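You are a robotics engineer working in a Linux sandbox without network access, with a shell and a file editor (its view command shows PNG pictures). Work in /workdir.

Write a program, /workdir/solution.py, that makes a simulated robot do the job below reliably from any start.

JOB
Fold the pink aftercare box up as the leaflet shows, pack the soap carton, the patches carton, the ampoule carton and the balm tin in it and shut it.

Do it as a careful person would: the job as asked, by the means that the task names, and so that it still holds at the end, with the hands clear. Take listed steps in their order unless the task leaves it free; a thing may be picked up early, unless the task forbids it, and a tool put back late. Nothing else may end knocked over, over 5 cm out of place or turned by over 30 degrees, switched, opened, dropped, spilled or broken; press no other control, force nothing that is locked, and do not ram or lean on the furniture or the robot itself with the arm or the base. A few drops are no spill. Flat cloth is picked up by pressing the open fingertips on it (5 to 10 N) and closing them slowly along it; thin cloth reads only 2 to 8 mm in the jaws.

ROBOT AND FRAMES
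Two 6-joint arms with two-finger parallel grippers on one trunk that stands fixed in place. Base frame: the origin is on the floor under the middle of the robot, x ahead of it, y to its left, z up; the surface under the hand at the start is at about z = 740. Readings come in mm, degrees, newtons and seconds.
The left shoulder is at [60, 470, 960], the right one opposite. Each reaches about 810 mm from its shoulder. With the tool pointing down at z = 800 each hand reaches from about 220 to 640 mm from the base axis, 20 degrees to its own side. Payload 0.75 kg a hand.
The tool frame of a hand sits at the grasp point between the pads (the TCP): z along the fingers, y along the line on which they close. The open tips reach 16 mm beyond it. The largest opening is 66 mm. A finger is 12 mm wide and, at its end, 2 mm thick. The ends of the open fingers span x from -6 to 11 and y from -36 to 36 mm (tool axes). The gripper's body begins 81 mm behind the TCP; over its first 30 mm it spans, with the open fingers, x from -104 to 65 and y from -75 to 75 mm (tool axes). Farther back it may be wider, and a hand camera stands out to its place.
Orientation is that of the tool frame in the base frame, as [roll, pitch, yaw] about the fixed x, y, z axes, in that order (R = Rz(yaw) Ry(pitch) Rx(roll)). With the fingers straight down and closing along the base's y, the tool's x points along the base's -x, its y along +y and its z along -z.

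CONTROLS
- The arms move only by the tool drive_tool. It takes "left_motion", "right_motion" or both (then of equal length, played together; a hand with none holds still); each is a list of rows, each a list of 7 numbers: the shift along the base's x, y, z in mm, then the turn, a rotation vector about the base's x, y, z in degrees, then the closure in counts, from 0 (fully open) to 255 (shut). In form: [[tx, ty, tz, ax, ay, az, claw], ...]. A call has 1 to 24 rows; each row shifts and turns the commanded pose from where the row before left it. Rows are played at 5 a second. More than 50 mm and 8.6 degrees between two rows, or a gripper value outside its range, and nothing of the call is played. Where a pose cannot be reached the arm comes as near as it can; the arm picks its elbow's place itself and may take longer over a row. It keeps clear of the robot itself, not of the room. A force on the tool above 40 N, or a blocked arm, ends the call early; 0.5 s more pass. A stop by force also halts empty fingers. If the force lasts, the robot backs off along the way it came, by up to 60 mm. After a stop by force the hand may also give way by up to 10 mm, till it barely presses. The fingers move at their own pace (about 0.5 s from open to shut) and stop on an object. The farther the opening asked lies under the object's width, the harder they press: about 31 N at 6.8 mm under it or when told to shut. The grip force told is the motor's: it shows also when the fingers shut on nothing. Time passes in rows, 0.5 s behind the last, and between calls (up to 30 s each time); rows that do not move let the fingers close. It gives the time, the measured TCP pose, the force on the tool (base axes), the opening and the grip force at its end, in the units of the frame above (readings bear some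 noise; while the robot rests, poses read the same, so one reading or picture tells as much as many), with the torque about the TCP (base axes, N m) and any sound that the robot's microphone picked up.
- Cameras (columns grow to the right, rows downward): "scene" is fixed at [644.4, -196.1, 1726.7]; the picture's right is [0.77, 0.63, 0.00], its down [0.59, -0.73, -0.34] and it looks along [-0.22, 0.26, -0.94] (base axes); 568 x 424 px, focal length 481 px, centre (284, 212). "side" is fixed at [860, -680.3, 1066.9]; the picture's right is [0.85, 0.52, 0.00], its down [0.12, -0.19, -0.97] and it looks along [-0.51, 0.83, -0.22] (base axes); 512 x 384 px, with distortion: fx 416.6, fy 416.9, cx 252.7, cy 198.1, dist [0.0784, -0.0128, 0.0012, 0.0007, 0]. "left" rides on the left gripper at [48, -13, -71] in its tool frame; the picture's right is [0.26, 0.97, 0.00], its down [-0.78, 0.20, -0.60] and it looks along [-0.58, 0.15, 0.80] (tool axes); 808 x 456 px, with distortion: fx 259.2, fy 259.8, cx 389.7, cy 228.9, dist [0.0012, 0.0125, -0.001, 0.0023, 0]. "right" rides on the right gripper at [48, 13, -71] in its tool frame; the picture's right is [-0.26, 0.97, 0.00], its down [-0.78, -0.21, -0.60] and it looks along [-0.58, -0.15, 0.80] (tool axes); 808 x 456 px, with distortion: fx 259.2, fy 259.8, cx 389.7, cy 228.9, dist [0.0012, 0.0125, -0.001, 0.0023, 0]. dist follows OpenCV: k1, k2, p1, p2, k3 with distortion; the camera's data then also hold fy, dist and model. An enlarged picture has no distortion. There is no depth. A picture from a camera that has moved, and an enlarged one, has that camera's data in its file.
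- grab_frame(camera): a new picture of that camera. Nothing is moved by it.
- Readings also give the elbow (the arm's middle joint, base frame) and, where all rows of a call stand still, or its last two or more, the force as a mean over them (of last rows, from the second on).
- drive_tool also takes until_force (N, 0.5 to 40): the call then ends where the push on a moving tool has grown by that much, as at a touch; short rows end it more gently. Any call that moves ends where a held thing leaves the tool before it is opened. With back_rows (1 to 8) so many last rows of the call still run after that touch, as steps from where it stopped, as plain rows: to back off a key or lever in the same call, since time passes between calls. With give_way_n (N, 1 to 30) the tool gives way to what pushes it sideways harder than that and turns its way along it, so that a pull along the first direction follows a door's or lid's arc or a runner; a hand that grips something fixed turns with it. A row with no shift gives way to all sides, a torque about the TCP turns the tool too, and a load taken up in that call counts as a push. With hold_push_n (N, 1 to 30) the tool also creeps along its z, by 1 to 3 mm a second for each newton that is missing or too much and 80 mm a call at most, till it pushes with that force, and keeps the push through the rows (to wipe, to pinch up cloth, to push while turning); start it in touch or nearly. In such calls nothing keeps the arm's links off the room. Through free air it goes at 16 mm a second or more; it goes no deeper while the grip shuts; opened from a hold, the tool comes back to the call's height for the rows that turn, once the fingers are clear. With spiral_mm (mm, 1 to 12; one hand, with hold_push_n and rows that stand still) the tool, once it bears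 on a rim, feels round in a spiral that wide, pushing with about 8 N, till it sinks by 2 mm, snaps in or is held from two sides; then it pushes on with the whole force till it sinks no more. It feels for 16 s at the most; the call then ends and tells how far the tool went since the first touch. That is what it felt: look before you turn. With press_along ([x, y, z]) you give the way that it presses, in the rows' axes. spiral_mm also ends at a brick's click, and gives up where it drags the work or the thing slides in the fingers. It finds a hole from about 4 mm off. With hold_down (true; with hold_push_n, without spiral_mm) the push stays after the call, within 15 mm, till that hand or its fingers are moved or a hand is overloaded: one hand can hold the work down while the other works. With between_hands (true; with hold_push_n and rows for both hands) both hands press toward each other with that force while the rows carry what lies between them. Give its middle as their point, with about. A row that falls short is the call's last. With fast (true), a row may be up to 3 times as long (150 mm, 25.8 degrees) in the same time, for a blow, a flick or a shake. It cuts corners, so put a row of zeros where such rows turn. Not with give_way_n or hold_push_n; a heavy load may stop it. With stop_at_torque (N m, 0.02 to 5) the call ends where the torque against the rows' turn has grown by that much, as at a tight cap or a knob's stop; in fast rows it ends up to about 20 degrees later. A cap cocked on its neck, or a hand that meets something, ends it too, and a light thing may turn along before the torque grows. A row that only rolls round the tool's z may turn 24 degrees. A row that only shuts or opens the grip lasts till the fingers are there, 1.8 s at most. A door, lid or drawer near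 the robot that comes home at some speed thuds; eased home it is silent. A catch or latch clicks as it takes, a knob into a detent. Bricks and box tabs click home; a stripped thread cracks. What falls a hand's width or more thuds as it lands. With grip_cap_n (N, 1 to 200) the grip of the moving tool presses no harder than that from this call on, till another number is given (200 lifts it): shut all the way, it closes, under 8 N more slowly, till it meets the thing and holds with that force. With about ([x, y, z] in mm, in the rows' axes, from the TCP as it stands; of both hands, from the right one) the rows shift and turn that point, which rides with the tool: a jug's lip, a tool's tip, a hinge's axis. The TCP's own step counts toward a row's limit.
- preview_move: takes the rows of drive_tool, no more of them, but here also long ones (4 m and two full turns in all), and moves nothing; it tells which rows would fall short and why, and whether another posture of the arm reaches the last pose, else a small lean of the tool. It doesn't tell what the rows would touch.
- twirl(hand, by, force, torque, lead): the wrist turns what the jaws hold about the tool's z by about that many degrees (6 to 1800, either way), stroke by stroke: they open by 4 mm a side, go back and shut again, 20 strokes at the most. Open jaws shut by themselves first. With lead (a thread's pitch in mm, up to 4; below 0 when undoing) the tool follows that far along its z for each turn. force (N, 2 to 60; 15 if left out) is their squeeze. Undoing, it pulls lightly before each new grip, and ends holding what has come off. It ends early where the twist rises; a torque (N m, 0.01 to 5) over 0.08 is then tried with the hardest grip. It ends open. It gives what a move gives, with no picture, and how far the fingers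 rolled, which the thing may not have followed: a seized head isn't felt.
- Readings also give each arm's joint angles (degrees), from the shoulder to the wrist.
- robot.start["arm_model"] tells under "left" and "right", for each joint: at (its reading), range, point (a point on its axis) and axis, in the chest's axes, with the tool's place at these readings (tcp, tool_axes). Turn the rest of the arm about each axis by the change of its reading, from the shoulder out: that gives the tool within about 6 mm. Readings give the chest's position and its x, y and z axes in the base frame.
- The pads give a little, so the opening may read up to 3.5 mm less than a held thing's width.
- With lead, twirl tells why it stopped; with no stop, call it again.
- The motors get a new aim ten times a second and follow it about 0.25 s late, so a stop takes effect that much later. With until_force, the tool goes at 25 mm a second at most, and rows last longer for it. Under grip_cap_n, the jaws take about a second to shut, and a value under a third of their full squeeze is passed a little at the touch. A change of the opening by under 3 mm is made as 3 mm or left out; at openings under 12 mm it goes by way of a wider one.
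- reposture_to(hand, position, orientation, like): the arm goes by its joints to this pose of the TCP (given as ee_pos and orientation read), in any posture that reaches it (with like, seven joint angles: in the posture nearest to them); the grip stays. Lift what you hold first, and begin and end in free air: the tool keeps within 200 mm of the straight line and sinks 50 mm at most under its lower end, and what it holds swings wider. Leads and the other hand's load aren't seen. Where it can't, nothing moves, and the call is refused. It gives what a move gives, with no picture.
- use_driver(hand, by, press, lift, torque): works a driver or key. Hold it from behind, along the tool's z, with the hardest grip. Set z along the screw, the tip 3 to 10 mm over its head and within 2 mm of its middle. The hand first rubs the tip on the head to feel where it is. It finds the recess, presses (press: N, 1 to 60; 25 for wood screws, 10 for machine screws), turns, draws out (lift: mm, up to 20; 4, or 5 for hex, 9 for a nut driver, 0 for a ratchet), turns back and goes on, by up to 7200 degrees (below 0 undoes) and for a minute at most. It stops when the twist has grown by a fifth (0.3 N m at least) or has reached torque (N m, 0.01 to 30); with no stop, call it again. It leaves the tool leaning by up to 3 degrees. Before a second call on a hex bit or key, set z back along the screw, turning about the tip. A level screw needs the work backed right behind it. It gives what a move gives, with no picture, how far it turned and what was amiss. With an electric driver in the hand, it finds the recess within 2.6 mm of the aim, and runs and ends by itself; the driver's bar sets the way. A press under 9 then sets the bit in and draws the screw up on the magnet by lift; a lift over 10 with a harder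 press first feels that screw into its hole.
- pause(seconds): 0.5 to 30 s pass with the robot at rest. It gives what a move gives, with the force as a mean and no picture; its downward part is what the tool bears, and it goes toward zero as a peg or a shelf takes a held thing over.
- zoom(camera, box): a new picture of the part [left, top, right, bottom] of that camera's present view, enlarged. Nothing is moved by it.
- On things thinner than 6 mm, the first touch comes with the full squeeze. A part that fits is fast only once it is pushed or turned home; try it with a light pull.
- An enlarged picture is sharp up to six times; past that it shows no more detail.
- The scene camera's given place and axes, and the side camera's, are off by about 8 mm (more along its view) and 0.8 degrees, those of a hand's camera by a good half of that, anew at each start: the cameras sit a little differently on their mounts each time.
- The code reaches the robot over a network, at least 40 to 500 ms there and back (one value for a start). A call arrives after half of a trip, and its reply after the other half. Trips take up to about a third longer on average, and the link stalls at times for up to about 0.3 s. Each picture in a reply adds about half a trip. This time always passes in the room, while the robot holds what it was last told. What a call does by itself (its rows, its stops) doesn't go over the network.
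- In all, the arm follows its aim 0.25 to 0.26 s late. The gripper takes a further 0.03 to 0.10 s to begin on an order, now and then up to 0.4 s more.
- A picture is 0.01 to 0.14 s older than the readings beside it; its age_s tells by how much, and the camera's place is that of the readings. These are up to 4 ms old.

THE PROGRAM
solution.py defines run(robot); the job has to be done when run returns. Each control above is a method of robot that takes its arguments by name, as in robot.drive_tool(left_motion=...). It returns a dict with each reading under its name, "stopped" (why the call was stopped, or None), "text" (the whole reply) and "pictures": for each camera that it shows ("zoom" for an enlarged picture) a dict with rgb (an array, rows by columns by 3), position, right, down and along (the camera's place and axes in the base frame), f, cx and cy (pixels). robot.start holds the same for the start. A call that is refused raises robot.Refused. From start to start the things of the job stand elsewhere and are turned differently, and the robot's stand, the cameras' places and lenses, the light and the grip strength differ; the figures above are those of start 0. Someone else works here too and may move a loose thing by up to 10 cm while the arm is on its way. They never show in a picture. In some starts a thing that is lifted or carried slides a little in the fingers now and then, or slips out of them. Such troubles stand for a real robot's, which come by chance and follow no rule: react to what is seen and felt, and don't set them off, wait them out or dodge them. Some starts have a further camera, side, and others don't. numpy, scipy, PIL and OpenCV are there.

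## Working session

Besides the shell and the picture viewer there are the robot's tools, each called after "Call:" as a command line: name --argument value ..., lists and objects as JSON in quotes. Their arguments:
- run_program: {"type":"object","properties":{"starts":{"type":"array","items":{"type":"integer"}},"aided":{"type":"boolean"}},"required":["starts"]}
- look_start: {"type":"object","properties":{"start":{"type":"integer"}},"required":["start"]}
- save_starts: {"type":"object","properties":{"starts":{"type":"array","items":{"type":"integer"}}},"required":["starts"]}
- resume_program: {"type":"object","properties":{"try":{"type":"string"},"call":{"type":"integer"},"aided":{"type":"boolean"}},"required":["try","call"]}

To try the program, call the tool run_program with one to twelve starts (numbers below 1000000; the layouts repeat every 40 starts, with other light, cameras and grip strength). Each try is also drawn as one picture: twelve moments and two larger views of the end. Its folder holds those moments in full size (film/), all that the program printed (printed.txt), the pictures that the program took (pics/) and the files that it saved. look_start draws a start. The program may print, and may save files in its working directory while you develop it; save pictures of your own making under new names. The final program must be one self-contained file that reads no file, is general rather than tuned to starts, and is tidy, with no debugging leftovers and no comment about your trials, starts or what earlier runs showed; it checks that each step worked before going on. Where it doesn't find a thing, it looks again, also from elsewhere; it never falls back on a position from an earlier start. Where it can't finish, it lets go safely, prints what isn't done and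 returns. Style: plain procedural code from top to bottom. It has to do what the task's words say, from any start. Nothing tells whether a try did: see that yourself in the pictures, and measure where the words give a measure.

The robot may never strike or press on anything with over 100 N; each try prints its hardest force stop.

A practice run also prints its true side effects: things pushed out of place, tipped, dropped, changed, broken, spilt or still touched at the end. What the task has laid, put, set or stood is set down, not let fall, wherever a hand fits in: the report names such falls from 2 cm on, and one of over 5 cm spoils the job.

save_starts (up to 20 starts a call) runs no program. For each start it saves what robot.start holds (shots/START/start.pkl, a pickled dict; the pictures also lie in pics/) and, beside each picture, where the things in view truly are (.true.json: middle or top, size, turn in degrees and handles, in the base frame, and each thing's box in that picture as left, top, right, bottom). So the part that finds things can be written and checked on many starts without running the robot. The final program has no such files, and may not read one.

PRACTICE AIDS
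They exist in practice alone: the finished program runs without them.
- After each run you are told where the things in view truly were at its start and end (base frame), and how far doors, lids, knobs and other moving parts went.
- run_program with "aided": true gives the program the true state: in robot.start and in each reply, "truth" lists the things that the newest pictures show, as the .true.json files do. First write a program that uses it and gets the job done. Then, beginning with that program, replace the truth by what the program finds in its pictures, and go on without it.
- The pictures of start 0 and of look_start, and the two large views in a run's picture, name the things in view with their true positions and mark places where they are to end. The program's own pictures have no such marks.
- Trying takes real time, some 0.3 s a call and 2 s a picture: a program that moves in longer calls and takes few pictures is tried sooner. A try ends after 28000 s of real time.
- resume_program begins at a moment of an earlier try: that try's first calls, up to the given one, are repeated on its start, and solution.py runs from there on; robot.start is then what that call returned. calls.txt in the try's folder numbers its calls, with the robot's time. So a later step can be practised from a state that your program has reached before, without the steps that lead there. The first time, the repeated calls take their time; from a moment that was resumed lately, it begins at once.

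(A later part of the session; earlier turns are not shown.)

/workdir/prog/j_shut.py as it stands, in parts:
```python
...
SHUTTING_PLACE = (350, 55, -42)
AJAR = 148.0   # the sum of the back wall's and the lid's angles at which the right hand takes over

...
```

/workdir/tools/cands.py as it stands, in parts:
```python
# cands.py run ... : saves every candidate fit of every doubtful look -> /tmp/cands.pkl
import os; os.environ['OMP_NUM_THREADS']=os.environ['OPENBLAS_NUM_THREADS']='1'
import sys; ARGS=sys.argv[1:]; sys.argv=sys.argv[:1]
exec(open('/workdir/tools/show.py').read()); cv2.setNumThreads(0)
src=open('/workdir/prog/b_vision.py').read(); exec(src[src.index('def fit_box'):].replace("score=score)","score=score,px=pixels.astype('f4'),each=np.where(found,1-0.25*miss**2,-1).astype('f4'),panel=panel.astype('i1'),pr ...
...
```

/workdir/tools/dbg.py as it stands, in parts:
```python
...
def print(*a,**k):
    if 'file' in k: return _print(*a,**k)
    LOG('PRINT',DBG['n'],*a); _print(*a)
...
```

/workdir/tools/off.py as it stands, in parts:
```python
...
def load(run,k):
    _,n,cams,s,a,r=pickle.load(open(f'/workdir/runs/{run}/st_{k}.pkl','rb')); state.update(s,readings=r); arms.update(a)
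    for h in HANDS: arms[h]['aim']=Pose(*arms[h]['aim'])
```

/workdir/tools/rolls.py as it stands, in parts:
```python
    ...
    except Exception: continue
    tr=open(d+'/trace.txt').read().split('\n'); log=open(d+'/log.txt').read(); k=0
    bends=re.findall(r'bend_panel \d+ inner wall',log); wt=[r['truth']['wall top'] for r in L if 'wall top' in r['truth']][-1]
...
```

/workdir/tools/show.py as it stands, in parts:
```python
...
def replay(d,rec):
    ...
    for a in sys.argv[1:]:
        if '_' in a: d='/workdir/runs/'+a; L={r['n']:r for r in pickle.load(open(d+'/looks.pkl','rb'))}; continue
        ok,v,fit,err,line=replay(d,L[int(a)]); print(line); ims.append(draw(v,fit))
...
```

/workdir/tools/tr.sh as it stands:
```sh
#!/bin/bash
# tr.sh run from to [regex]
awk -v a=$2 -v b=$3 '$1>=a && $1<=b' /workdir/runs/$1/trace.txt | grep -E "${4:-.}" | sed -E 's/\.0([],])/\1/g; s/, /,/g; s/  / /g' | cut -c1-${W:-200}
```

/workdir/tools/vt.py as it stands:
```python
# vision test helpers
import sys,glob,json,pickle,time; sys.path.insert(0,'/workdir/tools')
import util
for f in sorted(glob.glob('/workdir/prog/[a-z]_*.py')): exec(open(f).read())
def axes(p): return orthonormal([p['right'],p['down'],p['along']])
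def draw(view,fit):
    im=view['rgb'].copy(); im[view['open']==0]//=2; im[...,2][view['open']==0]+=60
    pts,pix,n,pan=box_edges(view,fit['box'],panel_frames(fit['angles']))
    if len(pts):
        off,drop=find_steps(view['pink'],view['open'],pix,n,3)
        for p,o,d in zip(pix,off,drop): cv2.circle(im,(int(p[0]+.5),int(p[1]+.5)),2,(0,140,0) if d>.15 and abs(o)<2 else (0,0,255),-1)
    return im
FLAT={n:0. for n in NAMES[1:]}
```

```bash
cd /workdir && cat prog/c_motion.py
```

```text
# ---------------------------------------------------------------- moving

# p and R: the tool in the base frame; width: the gap between the tips; load: the force and torque
# that it is to exert; squeeze: how far under that width the jaws are told to shut
Pose = namedtuple('Pose', 'p R width load squeeze')

BASE = (np.eye(3), np.zeros(3))
OPEN = 66.0
SHUT = 66.0   # as a squeeze: all the way
TIP = np.array([4.0, 0.0, 16.0])   # the middle of the shut tips, in the tool's axes
SHOULDER = {'left': np.array([60, 470, 960.0]), 'right': np.array([60, -470, 960.0])}

# The joints are soft, so each command leads its aim by what the joint will fall short.
SAG = np.radians([0, 0.15, 0.1, 0.6, 0.55, 0])              # per N m of the arm's own weight
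YIELD = np.radians([0.72, 0.22, 0.27, 1.5, 0.62, 5])        # per N m of load
FRICTION = np.radians([0.24, 0.24, 0.24, 0.2, 0.2, 0.42])   # against the way it moves
GEAR_FRICTION = np.radians([0, 0.072, 0.09, 0, 0, 0])       # likewise, per N m that the motor gives

# The looks refine one estimate: each joint's lasting offset from its reading (degrees), a nudge
# on top of it that holds only near the present posture, and the box's x, y and yaw.
OFFSETS = {'left': slice(0, 6), 'right': slice(6, 12)}
NUDGES = {'left': slice(12, 18), 'right': slice(18, 24)}
PLACE = slice(24, 27)
OFFSET_SPREAD = (1, 0.5, 0.5, 2, 1.5, 2)
NUDGE_SPREAD = (0.15, 0.2, 0.3, 0.25, 0.3, 0.3)


def note_halt(hand):
    """After a halt the hand is held about where it is, and later rows count from there."""
    arm, q = arms[hand], read_joints(hand)
    arm.update(sent=chain(arm['model'], q - SAG * gravity_torque(arm['model'], q))[:2], adrift=True)


def note(reply):
    """Keeps the newest readings, counts the clicks that were heard, and notices when a held item is gone."""
    state['readings'] = reply
    state['clicks'] += sum(line.count('click') for line in reply['text'].splitlines() if line.startswith('heard'))
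    if reply['stopped']:
        for hand in HANDS:
            note_halt(hand)
    name = arms['right']['holds']
    if name and reading('right', 'gripper_width') < 8:
        arms['right']['holds'] = None
        for hand in HANDS:
            take_stock(hand)
        state['items'][name] = state['items'][name][0], np.array([*read_pose('right')[0][:2], TABLE])
        raise Slip(f'the {name} has slipped out of the fingers')


def reading(hand, name):
    return state['readings'][f'{hand}_{name}']


def read_pose(hand):
    R = Rotation.from_euler('xyz', reading(hand, 'orientation'), degrees=True).as_matrix()
    return np.array(reading(hand, 'ee_pos')), R


def read_joints(hand):
    q = np.radians(reading(hand, 'joint angles'))[JOINTS]
    return solve_joints(arms[hand]['model'], *read_pose(hand), q)[0]


def joint_error(hand):
    """By how much the joints truly stand off their readings."""
    return np.radians(state['estimate'][OFFSETS[hand]] + state['estimate'][NUDGES[hand]])


def true_joints(hand):
    return read_joints(hand) + joint_error(hand)


def forget(part, spread):
    """Makes this part of the estimate as uncertain as the spread says."""
    covariance = state['covariance']
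    covariance[part], covariance[:, part] = 0, 0
    covariance[part, part] = np.diag(np.square(spread))


def tip_offset(width, finger):
    """A fingertip in the tool's axes: finger is 1 or -1, along the tool's y, or 0 for the middle."""
    return TIP + (0, finger * width / 2, 0)


def pose(tip, z, x, width=0.0, finger=0, push=(0, 0, 0), squeeze=0.0, frame=None):
    """The pose that puts a fingertip at this place, fingers along z, and pushes there with that force.

    Places and directions are in the box frame, unless another is given.
    """
    R_frame, t_frame = frame or state['box']
    R, force = R_frame @ tool_axes(z, x), R_frame @ push
    offset = R @ tip_offset(width, finger)
    return Pose(t_frame + R_frame @ tip - offset, R, width, np.r_[force, np.cross(offset, force)] / 1000, squeeze)


def reaching_pose(hand, tip, width=0.0, push=(0, 0, 0), least=0):
    """The pose that puts the tips at this point of the base frame, leaning as far as the reach demands."""
    outward = (tip - SHOULDER[hand]) * (1, 1, 0)
    tilt = max(least, np.degrees(np.arcsin(np.clip((np.linalg.norm(outward) - 560) / 221, 0, 0.7))))
    z = sind(tilt) * unit(outward) - cosd(tilt) * UP
    return pose(tip + UP * 5 * sind(tilt), z, -outward, width, push=push, frame=BASE)


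def tip_now(hand, finger=0):
    """Where a fingertip is, in the box frame."""
    p, R = chain(arms[hand]['model'], true_joints(hand))[:2]
    tip = p + R @ tip_offset(reading(hand, 'gripper_width'), finger)
    return (tip - state['box'][1]) @ state['box'][0]


def commands_for(hand, path, speed, rows=None):
    """The poses and claw counts to command, five a second, so that the hand follows this path."""
    arm, commands = arms[hand], []
    for end in path:
        start = arm['aim']
        turn = rotation_vector(end.R @ start.R.T)
        # the joints do not all lag alike, so a hand that presses hard has to turn slowly
        spin = 35 if np.linalg.norm(end.load[:3]) < 0.0075 else 15
        seconds = max(np.linalg.norm(end.p - start.p) / speed, np.degrees(np.linalg.norm(turn)) / spin,
                      abs(end.width - start.width) / min(120, 0.7 * speed),
                      100 * np.linalg.norm(end.load[:3] - start.load[:3]))
        count = rows or max(1, int(np.ceil(5 * seconds - 0.001)))
        for share in np.arange(1, count + 1) / count:
            q, miss = solve_joints(arm['model'], start.p + share * (end.p - start.p),
                                   rotation(share * turn) @ start.R, arm['q'])
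            if miss > 1:
                raise Trouble(f'the {hand} hand cannot reach a pose')
            torque = chain(arm['model'], q)[2].T @ (start.load + share * (end.load - start.load))
            loaded, weight = q - joint_error(hand) + YIELD * torque, gravity_torque(arm['model'], q)
            arm['way'] = np.clip(arm['way'] + np.degrees(loaded - arm['loaded']) / 0.15, -1, 1)
            arm['q'], arm['loaded'] = q, loaded
            arm['command'] = loaded - SAG * weight + (FRICTION + GEAR_FRICTION * np.abs(torque - weight)) * arm['way']
            asked = 0 if arm['holds'] else start.width + share * (end.width - start.width) - end.squeeze
            commands.append((*chain(arm['model'], arm['command'])[:2], round(255 * np.clip(1 - asked / OPEN, 0, 1))))
        arm['aim'] = end
    return commands


def take_stock(hand):
    """Lets the next move begin where the hand has got to."""
    arm = arms[hand]
    arm['q'] = arm['loaded'] = true_joints(hand)
    arm['aim'] = Pose(*chain(arm['model'], arm['q'])[:2], reading(hand, 'gripper_width'), np.zeros(6), 0)


def rows_for(hand, poses):
    """The rows of steps through these poses, and where each of them ends."""
    p, R = arms[hand]['sent']
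    rows, ends = [], []
    for p_next, R_next, claw in poses:
        step = np.r_[p_next - p, np.degrees(rotation_vector(R_next @ R.T))]
        step /= max(1, np.linalg.norm(step[:3]) / 49, np.linalg.norm(step[3:]) / 8.5)
        p, R = p + step[:3], rotation(np.radians(step[3:])) @ R
        rows.append([*step.tolist(), int(claw)])
        ends.append((p, R))
    return rows, ends


def play(commands, **options):
    """Sends the commanded poses to the robot. A row that falls short ends a call; after a near miss the rest follow."""
    first, count, missed = 0, max(len(poses) for poses in commands.values()), 0
    while first < count:
        motions, ends, played = {}, {}, min(24, count - first)
        for hand, poses in commands.items():
            part = [poses[min(i, len(poses) - 1)] for i in range(first, first + played)]
            motions[f'{hand}_motion'], ends[hand] = rows_for(hand, part)
            arms[hand]['last'] = part[-1]
        reply = state['robot'].drive_tool(**motions, **options)
        for hand, row, miss in re.findall(r'(left|right) hand out of reach.*?row (\d+).*?short by (\d+)', reply['text']):
            arms[hand]['adrift'] = True
            played, missed = min(played, int(row)), missed + max(2, int(miss))
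        for hand in commands:
            arms[hand]['sent'] = ends[hand][played - 1]
        note(reply)
        if missed > 12:
            for hand in commands:
                note_halt(hand)
            raise Trouble('a hand is hindered by the robot itself')
        if reply['stopped']:
            if 'left the tool' not in reply['stopped']:
                raise Trouble(reply['stopped'])
            played = max(0, int(re.search(r'row (\d+)', reply['stopped']).group(1)) - 1)
            for hand in set(HANDS) - set(commands):
                play({hand: [arms[hand]['last']]})
            if arms['right']['holds']:
                wait(1)
        first += played


def go(speed=120, cap=None, **paths):
    """Moves one hand or both through poses, at that many mm a second, with the grip capped."""
    options = {'grip_cap_n': cap} if cap else {}
    play({hand: commands_for(hand, path if isinstance(path, list) else [path], speed)
          for hand, path in paths.items()}, **options)


def off_aim(hand):
    return chain(arms[hand]['model'], true_joints(hand))[0] - arms[hand]['aim'].p


def bear_down(hand, path, speed, most, patience):
    """Follows the path pose by pose, pushes the harder the more the hand has stayed behind, and waits for it.

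    Returns whether the hand got to the end.
    """
    extra = np.zeros(3)
    for target in path:
        for _ in range(patience):
            go(speed, **{hand: [target._replace(load=target.load + np.r_[extra / 1000, 0, 0, 0])] * 3})
            off = off_aim(hand)
            extra = np.clip(extra - off * (0.15, 0.15, 0.4), (-4, -4, -most), (4, 4, 0))
            if off[2] < 3.5:
                break
        else:
            return False
    return True


def wait(seconds):
    note(state['robot'].pause(seconds=seconds))


def set_command(hand, p, R):
    """Gives the arm an absolute pose, from which later rows count. For free air only."""
    angles = Rotation.from_matrix(R).as_euler('xyz', degrees=True)
    note(state['robot'].reposture_to(hand=hand, position=p.tolist(), orientation=angles.tolist(),
                                     like=reading(hand, 'joint angles')))
    arms[hand].update(sent=(p, R), adrift=False)


def resync(hand):
    """After a stop the robot counts its rows from a pose that is known only roughly."""
    if arms[hand]['adrift']:
        with suppress(state['robot'].Refused):
            set_command(hand, *arms[hand]['sent'])


def posture(hand, target):
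    """The joint angles for this pose with the forearm and the wrist rolled least, and their miss."""
    side = 1 if hand == 'left' else -1
    tries = [solve_joints(arms[hand]['model'], target.p, target.R, [0.7 * side, 0.5, 1.6, forearm, 1.0, wrist])
             for forearm in (0, -1.2, 1.2) for wrist in (-2, 0, 2)]
    return min(tries, key=lambda found: 100 * found[1] + np.abs(found[0]) @ (0, 0, 0, 1, 0, 0.3) + 5 * (found[0][4] < 0))


def within_reach(hand, target):
    """Whether the arm gets there easily, with the hand clear of the robot's stand."""
    q, miss = posture(hand, target)
    return miss < 1 and q[1] < 1.13 and q[2] > 0.45 and 0.25 < q[4] < 2.1 and target.p[0] > 205


def travel(hand, target):
    """Goes through free air in an arch, and by the joints, which keeps clear of the wrist's singularity."""
    resync(hand)
    arm = arms[hand]
    start, (end, miss) = arm['q'], posture(hand, target)
    if miss > 1:
        raise Trouble(f'the {hand} hand cannot reach a pose')
    shares = np.linspace(0, 1, int(np.abs(end - start).max() / 0.1) + 3)[1:]
    arch = np.array([0, -min(0.09, 0.3 * np.abs(end - start)[:3].max()), 0, 0, 0, 0])
    state['estimate'][NUDGES[hand]] = 0
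    forget(NUDGES[hand], NUDGE_SPREAD)
    path = [chain(arm['model'], start + share * (end - start) + np.sin(np.pi * share) * arch) for share in shares]
    go(200, **{hand: [Pose(p, R, target.width, np.zeros(6), target.squeeze) for p, R, _, _ in path]})


def rise(hand, height):
    """Lifts the tips straight up to this height over the table, if they are lower."""
    aim = arms[hand]['aim']
    lowest = min((aim.p + aim.R @ tip_offset(aim.width, finger))[2] for finger in (1, -1))
    if lowest < TABLE + height:
        go(**{hand: aim._replace(p=aim.p + UP * (TABLE + height - lowest), load=np.zeros(6))})
    resync(hand)


def park(hand):
    side = 1 if hand == 'left' else -1
    travel(hand, Pose(np.array([330, 280 * side, 1000.0]), tool_axes(-UP, (-1, 0, 0)), OPEN, np.zeros(6), 0))


def start_up(robot):
    state.update(robot=robot, readings=robot.start, clicks=0, estimate=np.zeros(27), covariance=np.zeros((27, 27)),
                 angles=dict.fromkeys(NAMES[1:], 0.0), guesses=(), items={})
    arms.update({hand: dict(model=arm_model(robot.start, hand), way=np.zeros(6), holds=None) for hand in HANDS})
    for hand, arm in arms.items():
        side = 1 if hand == 'left' else -1
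        forget(OFFSETS[hand], OFFSET_SPREAD)
        p, R = np.array([330, 280 * side, 1000.0]), tool_axes(-UP, (-1, 0, 0))
        set_command(hand, p, R)
        arm['q'] = arm['loaded'] = read_joints(hand)
        arm.update(aim=Pose(p, R, OPEN, np.zeros(6), 0), last=(p, R, 0))
        arm['mount'] = (orthonormal([(0.256 * side, 0.9667, 0), (-0.7757, 0.2053 * side, -0.5968),
                                     (-0.5769, 0.1527 * side, 0.8024)]), np.array([48, -12.4 * side, -71.0]))
```

```bash
cd /workdir && tools/tr.sh 099_start120 67 78 | cut -c1-170; tools/tr.sh 099_start124 126 137 | cut -c1-170; python tools/show.py 099_start123 757 784 099_start128 803 830; cat prog/i_pack.py
```

```text
67 level_tilt l [-111.3,35,12.1] off [0.1,-0,-0.1] F [-4,0,2] w 66.1/64 g 0.0
68 level_tilt l [-110.4,35,4.3] off [0.8,0,0.1] F [2,0,13] w 65.8/64 g 0.0
69 level_tilt l [-111.8,34.7,3.5] off [-0.5,-0.3,-0.3] F [7,-0,10] w 65.2/64 g 0.1
70 shut_on_edge l [-112.2,34.6,1.4] off [-0.8,-0.4,0.4] F [1,-0,24] w 64.4/64 g 0.1
71 shut_on_edge l [-109.1,34.5,3] off [-1.2,-0.5,0.1] F [-3,-1,22] w 55.1/57 g 13.5
72 catch_edge l [-101.9,33.8,22] off [-5,-1.2,0.2] F [-10,0,19] w 45.5/52 g 12.7
73 catch_edge l [-101.5,33.8,22.1] off [-4.6,-1.2,0.3] F [-9,1,18] w 45.5/52 g 13.0 r [198.1,-417.3,244.1] off [-1.1,-2.2,0.1] F [1,6,1] w 66.1/66 g 0.1
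75 end_pinch STOP l [-99.6,33.6,25.4] off [23.4,-1.3,6.8] F [2,-0,5] w 55.4/66 g 0.0
76 ease_off l [-100.1,34.9,26] off [-0.6,1.1,0.4] F [-6,1,3] w 55.7/55 g 0.1 r [198.3,-418.1,243.7] off [0.3,-0.6,-0.5] F [-3,-5,-2] w 66.1/66 g 0.1
77 rise l [-100.2,34.8,26] off [-0.1,-0.1,0] F [-6,0,3] w 55.7/56 g 0.0 r [198.8,-416.9,243.6] off [0.5,1.1,-0.1] F [-1,-1,-1] w 66.1/66 g 0.1
78 travel r [200.1,-415.5,242.9] off [0.9,-0.4,-1.1] F [-2,-5,-1] w 66.1/66 g 0.0
126 level_tilt l [111.9,0.3,11] off [0.6,0.4,-1.1] F [1,-1,2] w 66.0/64 g 0.0
127 level_tilt l [110.6,0.1,4.2] off [-0.7,0.2,0.1] F [-4,1,16] w 65.8/64 g 0.1
128 level_tilt l [111.5,0.3,3.5] off [0.2,0.3,-0.4] F [-9,2,12] w 65.5/64 g 0.0
129 shut_on_edge l [111.6,0.2,0.8] off [0.3,0.1,-0.1] F [3,-0,22] w 65.0/64 g 0.0
130 shut_on_edge l [109.7,0.2,2.9] off [1.8,0.3,0] F [9,-0,20] w 58.0/57 g 12.3
131 catch_edge l [105.9,-0.1,13.5] off [0.6,0,0.6] F [8,-0,21] w 56.2/56 g 11.2
132 catch_edge STOP l [104.3,0.4,12.6] off [-1.1,0.4,-0.4] F [-3,1,2] w 48.5/56 g 0.0 r [201.4,-406.7,247.1] off [0.2,-1.6,3.1] F [-1,0,0] w 66.0/66 g 0.0
134 end_pinch l [111.9,-0.3,10.3] off [-0.6,-0.4,-3.1] F [-9,1,2] w 66.0/66 g 0.1
135 end_pinch l [112,-1.4,83.3] off [-0.4,-1.4,-0.9] F [-0,-1,-3] w 66.0/66 g 0.1
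136 end_pinch l [112.4,-0.6,86.1] off [0,-0.6,1.8] F [1,0,-4] w 66.0/66 g 0.0 r [201.5,-406.8,247.1] off [0.3,-1.7,3.1] F [-0,0,-0] w 66.0/66 g 0.0
137 travel l [44.3,-1.3,92.9] off [-0.2,-1.3,-1.4] F [1,1,2] w 66.0/66 g 0.1
99_start123 757 r FAIL 3 77/0.50/1.0 err [0.0, 0.0, 0.0] bw=43(33)~1.3
99_start123 784 r ok 2 157/0.86/0.6 err [-0.7, -1.0, -0.3] 
99_start128 803 r FAIL 3 123/0.69/0.4 err [0.0, 0.0, 0.0] bw=43(36)~1.2
99_start128 830 r ok 1 188/0.96/0.4 err [-2.4, 3.9, 1.6] 


# ---------------------------------------------------------------- packing

PACKING_PLACE = (318, 30, -46)
SEARCH_SPOTS = [(520, -85), (420, 0), (600, -170), (600, 20), (400, -140), (300, 90)]
# forward lean, sideways lean and roll for looks at an item
ITEM_VIEWS = [(22, 0, 0), (32, 0, 0), (6, 0, 0), (-10, 0, 0), (15, 25, 0), (15, -25, 0)]


def item_views(point, distance):
    """Takes the right hand to each of its views of this point that it can reach: slanting ones, or into the box from above."""
    targets = [facing_pose('right', point, distance, *view) for view in ITEM_VIEWS]
    if boxed(point):
        x = (point - state['box'][1]) @ state['box'][0][:, 0]
        targets = [pose((x + ahead, y, 100), lean(0, 6), (-1, 0, 0), OPEN) for ahead, y in ((25, 0), (45, -15), (10, -15))]
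    for target in targets:
        if within_reach('right', target):
            travel('right', target)
            yield


def see_item(name, near, distance, span, views):
    """Looks for an item this far round a point. A sighting at a new place counts only if it holds from another side."""
    for _ in islice(item_views(near, distance), views):
        known, frame = dict(state['items']), look_for(name, near, span)
        if frame is not None:
            moved = has_moved(name, frame[1])
            state['items'][name] = frame
            if not moved or any(still_there(name) for _ in islice(item_views(frame[1], 190), 1, 3)):
                return True
            state['items'] = known
    return False


def find_item(name):
    """Looks for an item where it was last seen, and then all round."""
    rise('right', 90)
    if name in state['items'] and see_item(name, state['items'][name][1], 190, 110, 2):
        return
    if not any(see_item(name, np.array([x, y, TABLE]), 300, 170, 1) for x, y in SEARCH_SPOTS):
        raise Trouble(f'the {name} is not to be seen')


def grip_pose(name, frame, up=0, gap=0, press=0):
    """The fingers stand on either side of an item that lies at this frame, with a gap of so much in all."""
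    size, tilt = ITEMS[name].size, ITEMS[name].tilt
    across = (0, -1, 0) if name == TIN else (-1, 0, 0)
    return pose((0, 0, 8 + up), lean(0, tilt), across, min(OPEN, size[1] + gap), push=-press * UP, frame=frame)


def pick_up(name):
    """Takes an item by its long sides. Returns whether it is in the hand."""
    travel('right', grip_pose(name, state['items'][name], 54, OPEN))
    if not still_there(name):
        return False
    frame = state['items'][name]
    go(70, right=[grip_pose(name, frame, up, 16) for up in (54, 54, 54, 20, 0)])
    # a finger that has come down on something leaves the hand too high
    if off_aim('right')[2] < 4.5:
        go(60, cap=10, right=[grip_pose(name, frame)._replace(squeeze=SHUT)] * 5)
        if abs(reading('right', 'gripper_width') - ITEMS[name].size[1]) < 5:
            arms['right']['holds'] = name
            return True
    go(60, right=[grip_pose(name, frame, 0, 16)] * 3 + [grip_pose(name, frame, 80, 16)])
    return False


def set_down(frame):
    """Lowers the held item till it rests at this frame, and lets it go."""
    name = arms['right']['holds']
    go(60, right=grip_pose(name, frame, 8))
    go(20, right=grip_pose(name, frame, press=2))
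    arms['right']['holds'] = None
    state['items'][name] = frame
    go(40, right=[grip_pose(name, frame, gap=4)] * 4)
    go(60, right=grip_pose(name, frame, 75, 4))
    resync('right')


def rake_plan(name):
    """The way in which an item has to be pulled, square to one of its sides, and how far, to come within reach."""
    R, t = state['items'][name]
    way = min((sign * R[:, axis] for sign in (1, -1) for axis in (0, 1)), key=lambda way: way @ outward_at(t))
    for pull in range(0, 200, 5):
        if within_reach('right', grip_pose(name, (R, t + pull * way))):
            break
    return way, pull + 10 * (pull > 0)


def room_for(name):
    """Points on the table that have to be free, to pull the item within reach and to grip it there."""
    (R, t), size, (way, pull) = state['items'][name], ITEMS[name].size, rake_plan(name)
    fingers = [R @ (x, side * (size[1] / 2 + y), 0) for x in (-8, 8) for y in (4, 16) for side in (1, -1)]
    points = [t + pull * way + finger for finger in fingers]
    if pull:
        width, depth = np.abs(np.cross(UP, way) @ R) @ size, np.abs(way @ R) @ size
        points += [t + along * way + across * np.cross(UP, way) for across in np.linspace(-width / 2, width / 2, 4)
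                   for along in np.arange(-depth / 2 - 22, pull + depth / 2 + 15, 10)]
    return np.array(points)


def clearance(name, frame, points):
    """How far the nearest of these points is from an item that lies at this frame."""
    outside = np.maximum(np.abs((points - frame[1]) @ frame[0])[:, :2] - np.array(ITEMS[name].size[:2]) / 2, 0)
    return np.linalg.norm(outside, axis=1).min()


def loose_items():
    return [name for name, (_, t) in state['items'].items() if not boxed(t)]


def in_the_way(name, points, margin=3):
    """The other loose items that come this close to any of these points."""
    return [other for other in loose_items() if other != name and clearance(other, state['items'][other], points) < margin]


def move_aside(name, room):
    """Moves an item out of this room, to where another lay before, or else straight into the box."""
    others = np.array([t for other, (_, t) in state['items'].items() if other != name])
    free = [frame for frame in (item_frame(name, t, yaw_of(R)) for R, t in state['spots'])
            if clearance(name, frame, room) > 12 and clearance(name, frame, others) > 50
            and within_reach('right', grip_pose(name, frame))]
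    if not pick_up(name):
        return
    if free:
        go(60, right=[grip_pose(name, state['items'][name], 30), grip_pose(name, free[0], 30)])
        set_down(free[0])
    else:
        put_in_box(name)


def shove(name, other):
    """The shut fingers push an item along its length, past another that lies too close beside it."""
    (R, t), half = state['items'][name], ITEMS[name].size[0] / 2
    middle, plans = np.mean([spot for _, spot in state['spots']], 0), []
    for way in (R[:, 0], -R[:, 0]):
        far = max(20, (state['items'][other][1] - t) @ way + ITEMS[other].size[0] / 2 + 25)
        track = np.array([t + along * way for along in np.arange(-half - 30, far + half, 10)])
        plans.append((len(in_the_way(name, track[:3])), len(in_the_way(name, track)),
                      np.linalg.norm(t + far * way - middle), far, way))
    far, way = min(plans, key=lambda plan: plan[:3])[3:]

    def at(along, up=0):
        return reaching_pose('right', t + (along - half - 7) * way + (8 + up) * UP)

    travel('right', at(-10, 60))
    go(70, right=at(-10))
    if off_aim('right')[2] < 4.5:
        go(40, right=at(far))
        state['items'][name] = R, t + far * way
    rise('right', 90)


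def rake(name):
    """The slanting fingers bear on the item's far upper edge, and pull it nearer."""
    (R, t), size, (way, pull) = state['items'][name], ITEMS[name].size, rake_plan(name)
    depth = 35 if name == TIN else np.abs(way @ R) @ size
    start = t + size[2] * UP - way * (depth / 2 + 11)
    reach = start - SHOULDER['right']

    def at(pulled, up=0, press=0):
        tilt = np.degrees(np.arcsin(np.clip((np.linalg.norm(reach[:2]) - pulled / 2 - 578) / 221, 0.3, 0.8)))
        tip = start + pulled * way + UP * (up - 11 / np.tan(np.radians(tilt + 18)))
        return pose(tip, sind(tilt) * outward_at(start) - cosd(tilt) * UP, way, 24, push=-press * UP, frame=BASE)

    travel('right', at(depth, 50)._replace(width=OPEN))
    if not still_there(name):
        return
    go(right=[at(0, 45), at(0, 14)])
    go(20, right=[at(0), at(0, press=3)])
    go(50, right=[at(pulled, press=3) for pulled in np.linspace(0, pull, 6)[1:]])
    go(40, right=[at(pull), at(pull - 6, 15)])
    go(right=at(pull - 6, 70))
    state['items'][name] = R, t + pull * way


def place_in_box(name):
    return state['box'][0], in_base(state['box'], (*ITEMS[name].place, CARD))


def packed(name, flat=True):
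    """Whether the item was last seen in the box, clear of where the wings and the flap go, and flat on its floor."""
    R, t = state['items'][name]
    middle = (t - state['box'][1]) @ state['box'][0]
    half = np.full(2, 23) if name == TIN else np.abs(state['box'][0].T @ R)[:2, :2] @ ITEMS[name].size[:2] / 2
    return middle[2] < (7 if flat else 25) and np.all(np.abs(middle[:2] - (0, 3)) + half < (79, 57))


def put_in_box(name):
    """Carries the held item over the wall, looks past it at the box, and sets it down in its place."""
    origin, over = state['items'][name], (-20, -45, CARD) if name == TIN else (-40, 0, CARD)
    go(80, right=grip_pose(name, origin, 72 + TABLE - origin[1][2]))
    approach('right', lambda: grip_pose(name, (state['box'][0], in_base(state['box'], over)), 80))
    go(right=grip_pose(name, place_in_box(name), 66))
    set_down(place_in_box(name))


def make_room(name, hindering):
    """Gets the first item that lies free out of the way. Two that hinder each other are pulled nearer, and then parted."""
    free = [other for other in hindering + loose_items() if other != name and not in_the_way(other, room_for(other))]
    if free and rake_plan(free[0])[1] > 0:
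        rake(free[0])
    elif free and free[0] in hindering:
        move_aside(free[0], room_for(name))
    elif free:
        if pick_up(free[0]):
            put_in_box(free[0])
    elif rake_plan(name)[1] > 0:
        rake(max(name, hindering[0], key=lambda item: rake_plan(item)[1]))
    else:
        shove(name, hindering[0])


def pack(name):
    """Puts one item in the box, and pulls it nearer first if it lies beyond the reach of an upright hand."""
    seen_inside = 0
    for tries in range(14):
        shift_box(*PACKING_PLACE, 25)
        for item in [other for other in loose_items() if other != name] + [name]:
            find_item(item)
        seen_inside += boxed(state['items'][name][1])
        if packed(name, flat=seen_inside < 3):
            return
        hindering = in_the_way(name, room_for(name), 3 if tries < 6 else 11)
        try:
            if hindering:
                make_room(name, hindering)
            elif rake_plan(name)[1] > 0:
                rake(name)
            elif pick_up(name):
                put_in_box(name)
                if still_there(name) and packed(name):
                    return
        except Slip as slip:
            print(f'Trying again: {slip}')
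    raise Trouble(f'the {name} does not get into the box')


def find_items():
    park('left')
    for name in ITEMS:
        find_item(name)
    state['spots'] = list(state['items'].values())
```

View /tmp/a.png

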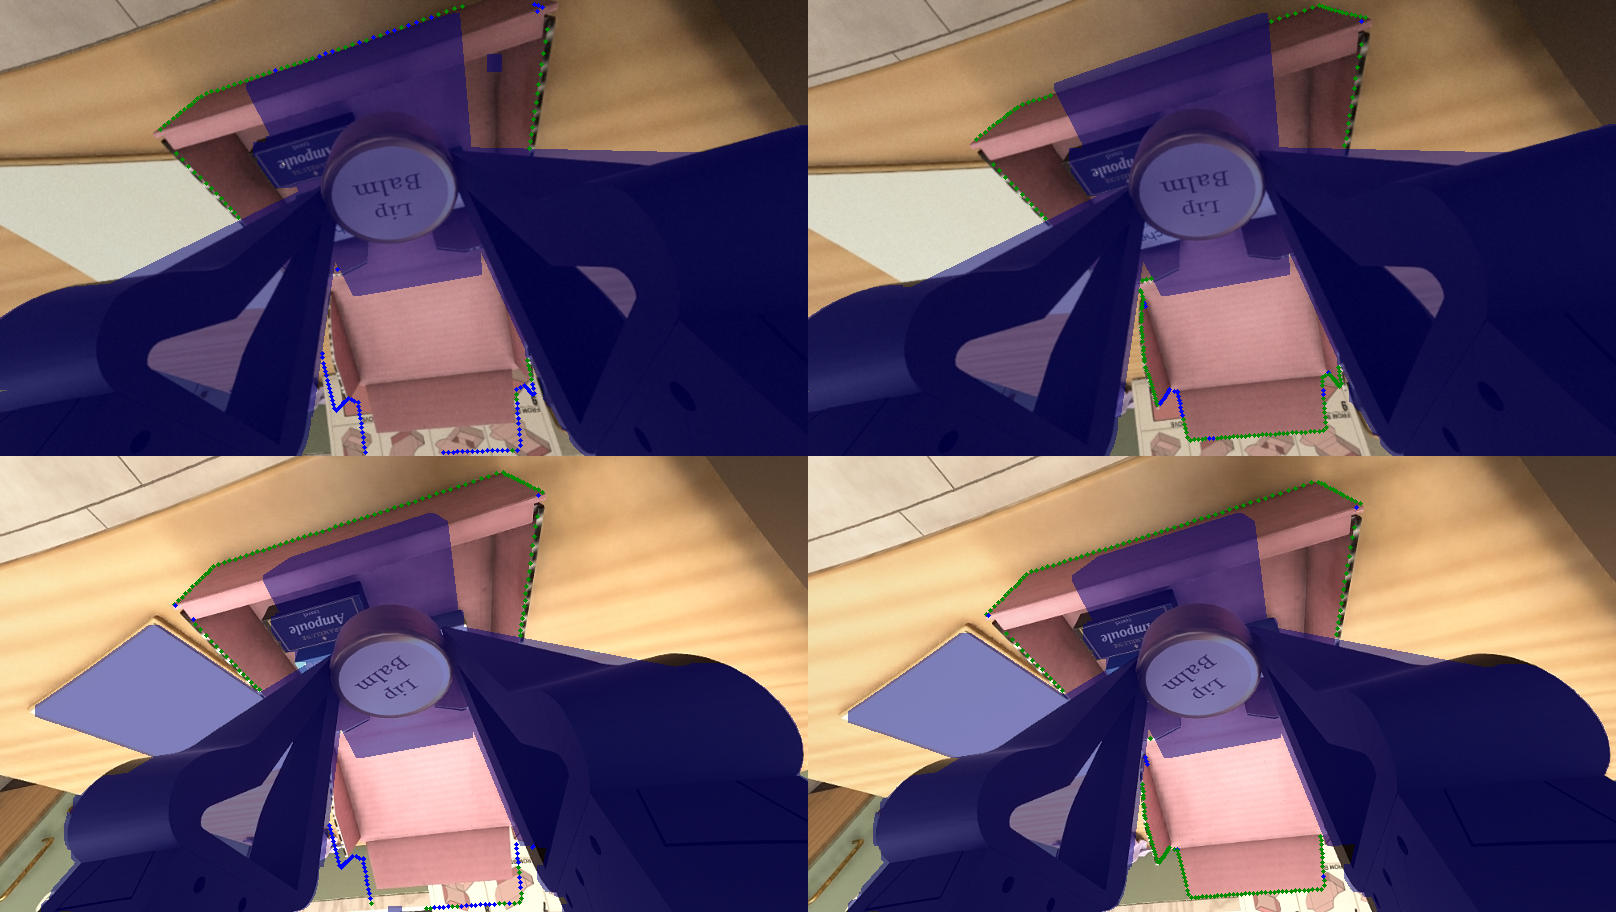

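```bash
cd /workdir && cat > /tmp/pib.py <<'EOF'
import os; os.environ['OMP_NUM_THREADS']=os.environ['OPENBLAS_NUM_THREADS']='1'
import sys; sys.argv=sys.argv[:1]
exec(open('/workdir/tools/show.py').read()); cv2.setNumThreads(0)
from multiprocessing import Pool
import copy
def job(a):
    d,rec=a; out=[]
    for G in ((),{'back wall':10}):
        r=copy.deepcopy(rec); r['doubt']=G
        ok,v,fit,err,line=replay(d,r); out.append((ok,err,fit['share'],fit['angles']['back wall']-rec['truth'].get('back wall',np.nan),line))
    return out
jobs=[]
for a in ('099','098','097'):
    for d in sorted(glob.glob('/workdir/runs/'+a+'*')):
        ns={int(l.split()[1]) for l in open(d+'/log.txt') if l.startswith(' look') and 'put_in_box' in l}
        jobs+=[(d,r) for r in pickle.load(open(d+'/looks.pkl','rb')) if r['n'] in ns]
with Pool(2) as p: R=p.map(job,jobs)
for k in (0,1):
    print(k,len(R),'ok',sum(r[k][0] for r in R),'rms',np.sqrt(np.mean([r[k][1]**2 for r in R if r[0][0] and r[1][0]],0)).round(2),'share',np.mean([r[k][2] for r in R]).round(3),'min',sorted(round(r[k][2],2) for r in R)[:8])
for r in R:
    if r[0][0]!=r[1][0] or np.abs(r[0][1]-r[1][1]).max()>1.2: print(r[0][4]); print('   ',r[1][4])
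EOF
time python /tmp/pib.py
```

```text
0 138 ok 136 rms [4.44 2.84 0.78] share 0.941 min [np.float64(0.5), np.float64(0.69), np.float64(0.75), np.float64(0.79), np.float64(0.8), np.float64(0.86), np.float64(0.88), np.float64(0.88)]
1 138 ok 138 rms [4.21 2.29 0.77] share 0.948 min [np.float64(0.82), np.float64(0.82), np.float64(0.83), np.float64(0.85), np.float64(0.86), np.float64(0.87), np.float64(0.88), np.float64(0.88)]
99_start115 628 r ok 2 64/0.75/0.9 err [7.7, -3.8, 0.5] 
    99_start115 628 r ok 2 95/0.82/0.7 err [4.5, -4.2, 0.5] bw=35(39)~1.9
99_start115 691 r ok 2 63/0.88/1.2 err [7.0, -4.6, 0.2] 
    99_start115 691 r ok 1 62/0.94/1.2 err [3.3, -2.5, 0.1] bw=30(39)~6.0
99_start118 807 r ok 1 38/0.95/1.5 err [-1.5, 3.7, 0.3] 
    99_start118 807 r ok 1 40/0.93/1.5 err [1.8, 1.0, 0.4] bw=41(37)~6.0
99_start118 827 r ok 1 130/0.88/0.6 err [-0.0, 6.3, 0.7] 
    99_start118 827 r ok 2 127/0.88/0.6 err [-1.0, 4.4, 0.7] bw=36(37)~1.2
99_start119 814 r ok 1 135/0.91/0.4 err [0.8, 7.4, 1.0] 
    99_start119 814 r ok 1 139/0.91/0.5 err [-0.2, 5.4, 1.0] bw=40(39)~1.1
99_start120 854 r ok 1 147/0.94/0.5 err [4.0, 1.3, 0.3] 
    99_start120 854 r ok 1 151/0.94/0.5 err [3.0, -1.2, 0.3] bw=39(37)~1.1
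99_start122 784 r ok 1 53/0.95/1.3 err [2.1, -4.8, -0.2] 
    99_start122 784 r ok 1 52/0.96/1.3 err [-0.5, -3.0, -0.3] bw=40(38)~6.0
99_start123 757 r FAIL 3 77/0.50/1.0 err [0.0, 0.0, 0.0] bw=43(33)~1.3
    99_start123 757 r ok 2 162/0.82/0.7 err [-0.1, -1.1, -0.0] bw=34(33)~1.2
99_start124 771 r ok 1 50/0.94/2.0 err [-3.9, 2.4, 1.2] 
    99_start124 771 r ok 1 52/0.90/1.1 err [-5.2, 3.1, 1.2] bw=43(39)~6.0
99_start124 791 r ok 1 120/0.96/0.7 err [-2.0, 4.0, 0.8] 
    99_start124 791 r ok 1 120/0.96/0.8 err [-2.8, 2.2, 0.8] bw=38(38)~1.0
99_start125 793 r ok 1 150/0.98/0.4 err [5.6, 2.4, 0.7] 
    99_start125 793 r ok 1 157/0.98/0.3 err [4.1, 0.9, 0.5] bw=38(38)~1.1
99_start126 756 r ok 1 134/0.91/0.5 err [7.8, 7.2, 1.5] 
    99_start126 756 r ok 1 136/0.91/0.5 err [6.2, 4.0, 1.5] bw=35(35)~1.1
99_start128 803 r FAIL 3 123/0.69/0.4 err [0.0, 0.0, 0.0] bw=43(36)~1.2
    99_start128 803 r ok 1 186/0.97/0.4 err [-2.0, 3.9, 1.7] bw=35(36)~1.2
99_start129 716 r ok 1 63/0.94/1.2 err [-2.1, 6.5, 1.1] bw=46(38)~2.0
    99_start129 716 r ok 1 76/0.96/0.7 err [1.5, 4.0, 1.0] bw=37(38)~1.1
99_start129 791 r ok 1 186/0.96/0.4 err [2.2, 9.4, 1.1] 
    99_start129 791 r ok 1 187/0.96/0.4 err [-0.0, 6.0, 1.0] bw=38(38)~1.2
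98_start106 789 r ok 1 160/0.98/0.5 err [-6.2, 3.8, 0.0] 
    98_start106 789 r ok 1 162/0.99/0.5 err [-7.1, 2.2, -0.0] bw=39(38)~1.1
98_start113 790 r ok 1 51/0.96/1.2 err [0.8, 3.1, 1.4] bw=44(39)~2.0
    98_start113 790 r ok 1 55/0.96/1.1 err [4.4, 0.0, 1.3] bw=38(39)~1.5
98_start113 810 r ok 1 162/0.91/0.4 err [4.5, 4.5, 0.5] 
    98_start113 810 r ok 1 162/0.91/0.4 err [3.4, 2.7, 0.5] bw=39(39)~1.1
98_start114 756 r ok 1 192/0.99/0.5 err [0.5, 1.4, -1.0] 
    98_start114 756 r ok 1 193/0.99/0.5 err [-0.7, -0.4, -1.0] bw=38(39)~1.1
98_start116 717 r ok 1 68/0.97/1.1 err [7.8, -1.6, -0.3] 
    98_start116 717 r ok 1 66/0.96/1.1 err [5.3, -0.2, -0.3] bw=42(39)~6.0
98_start117 706 r ok 1 66/0.97/1.1 err [-1.9, 3.5, 0.6] 
    98_start117 706 r ok 1 66/0.97/1.1 err [1.9, 1.2, 0.7] bw=40(40)~6.0
98_start120 1000 r ok 1 123/0.92/0.4 err [3.9, 0.7, 0.5] iw=95(100)~2.0
    98_start120 1000 r ok 1 125/0.91/0.4 err [2.9, -1.4, 0.5] iw=95(100)~2.0 bw=39(37)~1.1
98_start121 744 r ok 1 66/0.97/1.2 err [3.2, -0.8, 0.4] 
    98_start121 744 r ok 1 63/0.97/1.1 err [-0.6, 1.4, 0.4] bw=41(40)~6.0
98_start121 799 r ok 1 50/0.94/1.2 err [0.7, 3.3, 0.8] 
    98_start121 799 r ok 1 52/0.95/1.2 err [3.9, 1.2, 1.0] bw=41(39)~6.0
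98_start121 819 r ok 1 157/0.99/0.5 err [2.1, 1.8, 1.3] 
    98_start121 819 r ok 1 156/0.97/0.5 err [1.1, 0.2, 1.2] bw=37(39)~1.7
098_start94 664 r ok 1 63/0.97/1.2 err [-2.3, 3.1, 1.4] 
    098_start94 664 r ok 1 73/0.95/1.2 err [-0.4, 2.0, 1.3] bw=39(39)~6.0
098_start94 782 r ok 1 47/0.94/1.2 err [-2.5, 3.4, 1.3] 
    098_start94 782 r ok 1 51/0.98/1.2 err [0.5, 1.5, 1.5] bw=39(38)~6.0
97_start105 692 r ok 1 66/0.97/1.1 err [7.9, -3.7, 0.3] bw=45(39)~2.0
    97_start105 692 r ok 1 63/0.95/1.2 err [4.2, -1.4, 0.3] bw=45(39)~6.0
97_start105 767 r ok 1 167/0.94/0.5 err [7.1, 1.7, 0.9] 
    97_start105 767 r ok 1 168/0.95/0.5 err [5.5, -0.9, 0.8] bw=38(37)~1.1
97_start106 657 r ok 1 60/0.95/1.1 err [-8.6, 2.7, 0.3] 
    97_start106 657 r ok 1 97/0.97/0.8 err [-7.4, 1.9, 0.1] bw=54(40)~6.0
97_start106 817 r ok 1 187/0.99/0.5 err [-5.9, 3.5, 0.4] 
    97_start106 817 r ok 1 189/0.99/0.5 err [-7.4, 1.2, 0.4] bw=37(37)~1.1
97_start109 794 r ok 1 196/0.97/0.5 err [4.0, 5.6, 1.2] 
    97_start109 794 r ok 1 196/0.97/0.5 err [3.0, 3.7, 1.2] bw=38(38)~1.1
97_start111 686 r ok 1 67/0.93/1.0 err [-8.8, 3.7, 1.5] 
    97_start111 686 r ok 2 98/0.90/0.7 err [-6.5, 0.9, 0.9] bw=54(39)~5.6
097_start93 613 r ok 1 66/0.94/1.1 err [7.1, -1.4, 0.2] 
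    097_start93 613 r ok 1 97/0.96/0.8 err [5.3, -0.5, 0.0] bw=51(39)~6.0
097_start93 688 r ok 1 60/0.97/1.1 err [4.1, 0.5, 0.1] 
    097_start93 688 r ok 1 64/0.97/1.1 err [7.2, -1.4, 0.2] bw=41(39)~6.0
097_start95 810 r ok 2 162/0.88/0.5 err [-2.2, -0.2, 0.5] 
    097_start95 810 r ok 2 164/0.87/0.5 err [-3.4, -1.8, 0.4] bw=37(37)~1.2
real	0m27.177s
user	0m49.363s
sys	0m0.860s
```

```bash
cd /workdir && cat > /tmp/pib.py <<'EOF'
import os; os.environ['OMP_NUM_THREADS']=os.environ['OPENBLAS_NUM_THREADS']='1'
import sys; sys.argv=sys.argv[:1]
exec(open('/workdir/tools/show.py').read()); cv2.setNumThreads(0)
from multiprocessing import Pool
import copy
GS=((),{'back wall':10},[{'back wall':32,'lid':0},{'back wall':39,'lid':0}],[{'back wall':37,'lid':0}])
def job(a):
    d,rec,bias=a; out=[]
    for G in GS:
        r=copy.deepcopy(rec); r['doubt']=G
        ok,v,fit,err,line=replay(d,r); out.append((ok,err-bias,fit['share'],fit['angles']['back wall']-rec['truth'].get('back wall',np.nan),line))
    return out
jobs=[]
for a in ('099','098'):
    for d in sorted(glob.glob('/workdir/runs/'+a+'*')):
        L=open(d+'/log.txt').read(); ns={int(l.split()[1]) for l in L.split('\n') if l.startswith(' look') and 'put_in_box' in l}
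        if not ns: continue
        bias=np.mean([eval(m) for m in re.findall(r'(?:hold_front|shut_lid) r .*err (\[.*?\])',L[L.index('STEP 15'):])],0)
        jobs+=[(d,r,bias) for r in pickle.load(open(d+'/looks.pkl','rb')) if r['n'] in ns]
with Pool(2) as p: R=p.map(job,jobs)
for k in range(len(GS)):
    E=np.array([r[k][1] for r in R if r[0][0] and r[k][0]])
    print(k,len(R),'ok',sum(r[k][0] for r in R),'mean',E.mean(0).round(2),'rms',np.sqrt(np.mean(E**2,0)).round(2),'max',abs(E).max(0).round(1),'share',np.mean([r[k][2] for r in R]).round(3),'min',sorted(float(round(r[k][2],2)) for r in R)[:8],'bw',np.nanmax([abs(r[k][3]) for r in R]).round())
EOF
time python /tmp/pib.py; grep -h "raise_back" runs/099*/log.txt | cut -c1-150 | grep -v "bw=[-0-2]" | head -20
```

```text
0 94 ok 92 mean [ 2.02 -0.48  0.01] rms [2.66 2.02 0.46] max [7.2 5.4 1.2] share 0.935 min [0.5, 0.69, 0.75, 0.79, 0.8, 0.86, 0.88, 0.88] bw 10.0
1 94 ok 94 mean [ 1.87 -0.9  -0.  ] rms [2.52 1.77 0.47] max [7.2 5.5 1.2] share 0.947 min [0.82, 0.82, 0.83, 0.85, 0.86, 0.88, 0.88, 0.89] bw 17.0
2 94 ok 94 mean [ 1.86 -0.92  0.  ] rms [2.51 1.79 0.47] max [7.3 5.7 1.2] share 0.947 min [0.81, 0.82, 0.82, 0.85, 0.85, 0.88, 0.89, 0.9] bw 10.0
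3 94 ok 94 mean [ 1.91 -0.91  0.  ] rms [2.56 1.78 0.46] max [7.2 5.4 1.2] share 0.945 min [0.75, 0.79, 0.82, 0.83, 0.86, 0.89, 0.89, 0.89] bw 10.0
 look 559 raise_back l   160/0.91/0.9 [353,77,-20] err [1,-5,-1] nudge 0.1 bw=40(43) lid=4(nan) fl=53(nan)
 look 563 raise_back l   169/0.97/1.0 [354,83,-17] err [5,-3,-0] nudge 0.1 wt=80(87) bw=31(31) lid=-1(nan) fl=53(nan)
 look 573 raise_back l  direct 165/0.94/0.9 [353,83,-17] err [4,-3,-0] nudge 0.2 wt=80(87) bw=41(43) lid=3(nan) fl=51(nan)
 look 622 raise_back l   145/0.96/0.8 [365,73,-18] err [-4,-1,-0] nudge 0.1 bw=41(43) lid=2(nan) fl=49(nan)
 look 609 raise_back l  direct 170/0.94/0.9 [353,92,-19] err [1,4,0] nudge 0.2 bw=44(43) lid=-1(nan) fl=53(nan)
 look 616 raise_back l   147/0.97/1.0 [370,81,-19] err [2,-2,1] nudge 0.0 bw=30(29) lid=-0(nan) fl=55(nan)
 look 626 raise_back l   150/0.96/0.8 [370,81,-19] err [2,-2,1] nudge 0.1 bw=44(42) lid=-1(nan) fl=54(nan)
 look 576 raise_back l   154/0.96/1.4 [367,87,-18] err [2,-4,1] nudge 0.1 bw=3(0) lid=-3(nan) fl=58(nan)
 look 597 raise_back l   141/0.93/0.8 [362,85,-19] err [-3,-5,-0] nudge 0.1 bw=40(42) lid=3(nan) fl=55(nan)
 look 587 raise_back l   164/0.95/0.8 [365,82,-20] err [-3,-2,-0] nudge 0.1 bw=44(43) lid=-1(nan) fl=54(nan)
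 look 584 raise_back l   179/0.95/0.8 [350,83,-22] err [-5,1,0] nudge 0.3 bw=43(43) lid=3(nan) fl=49(nan)
 look 585 raise_back l   153/0.97/0.8 [349,83,-19] err [2,-1,-0] nudge 0.2 bw=43(42) lid=-0(nan) fl=51(nan)
 look 550 raise_back l   163/0.99/1.3 [359,92,-18] err [6,4,1] nudge 0.1 bw=3(0) lid=-3(nan) fl=57(nan)
 look 571 raise_back l   159/0.95/0.9 [356,93,-19] err [3,5,1] nudge 0.2 bw=43(42) lid=0(nan) fl=55(nan)
 look 595 raise_back l   170/0.96/0.8 [364,90,-19] err [-4,2,1] nudge 0.1 bw=42(42) lid=0(nan) fl=50(nan)
 look 573 raise_back l   144/0.95/0.9 [354,85,-19] err [-2,5,1] nudge 0.1 bw=32(30) lid=-2(nan) fl=55(nan)
 look 583 raise_back l   145/0.96/0.8 [353,86,-19] err [-3,6,1] nudge 0.1 bw=44(42) lid=-1(nan) fl=53(nan)
real	0m34.094s
user	1m4.909s
sys	0m0.638s
```

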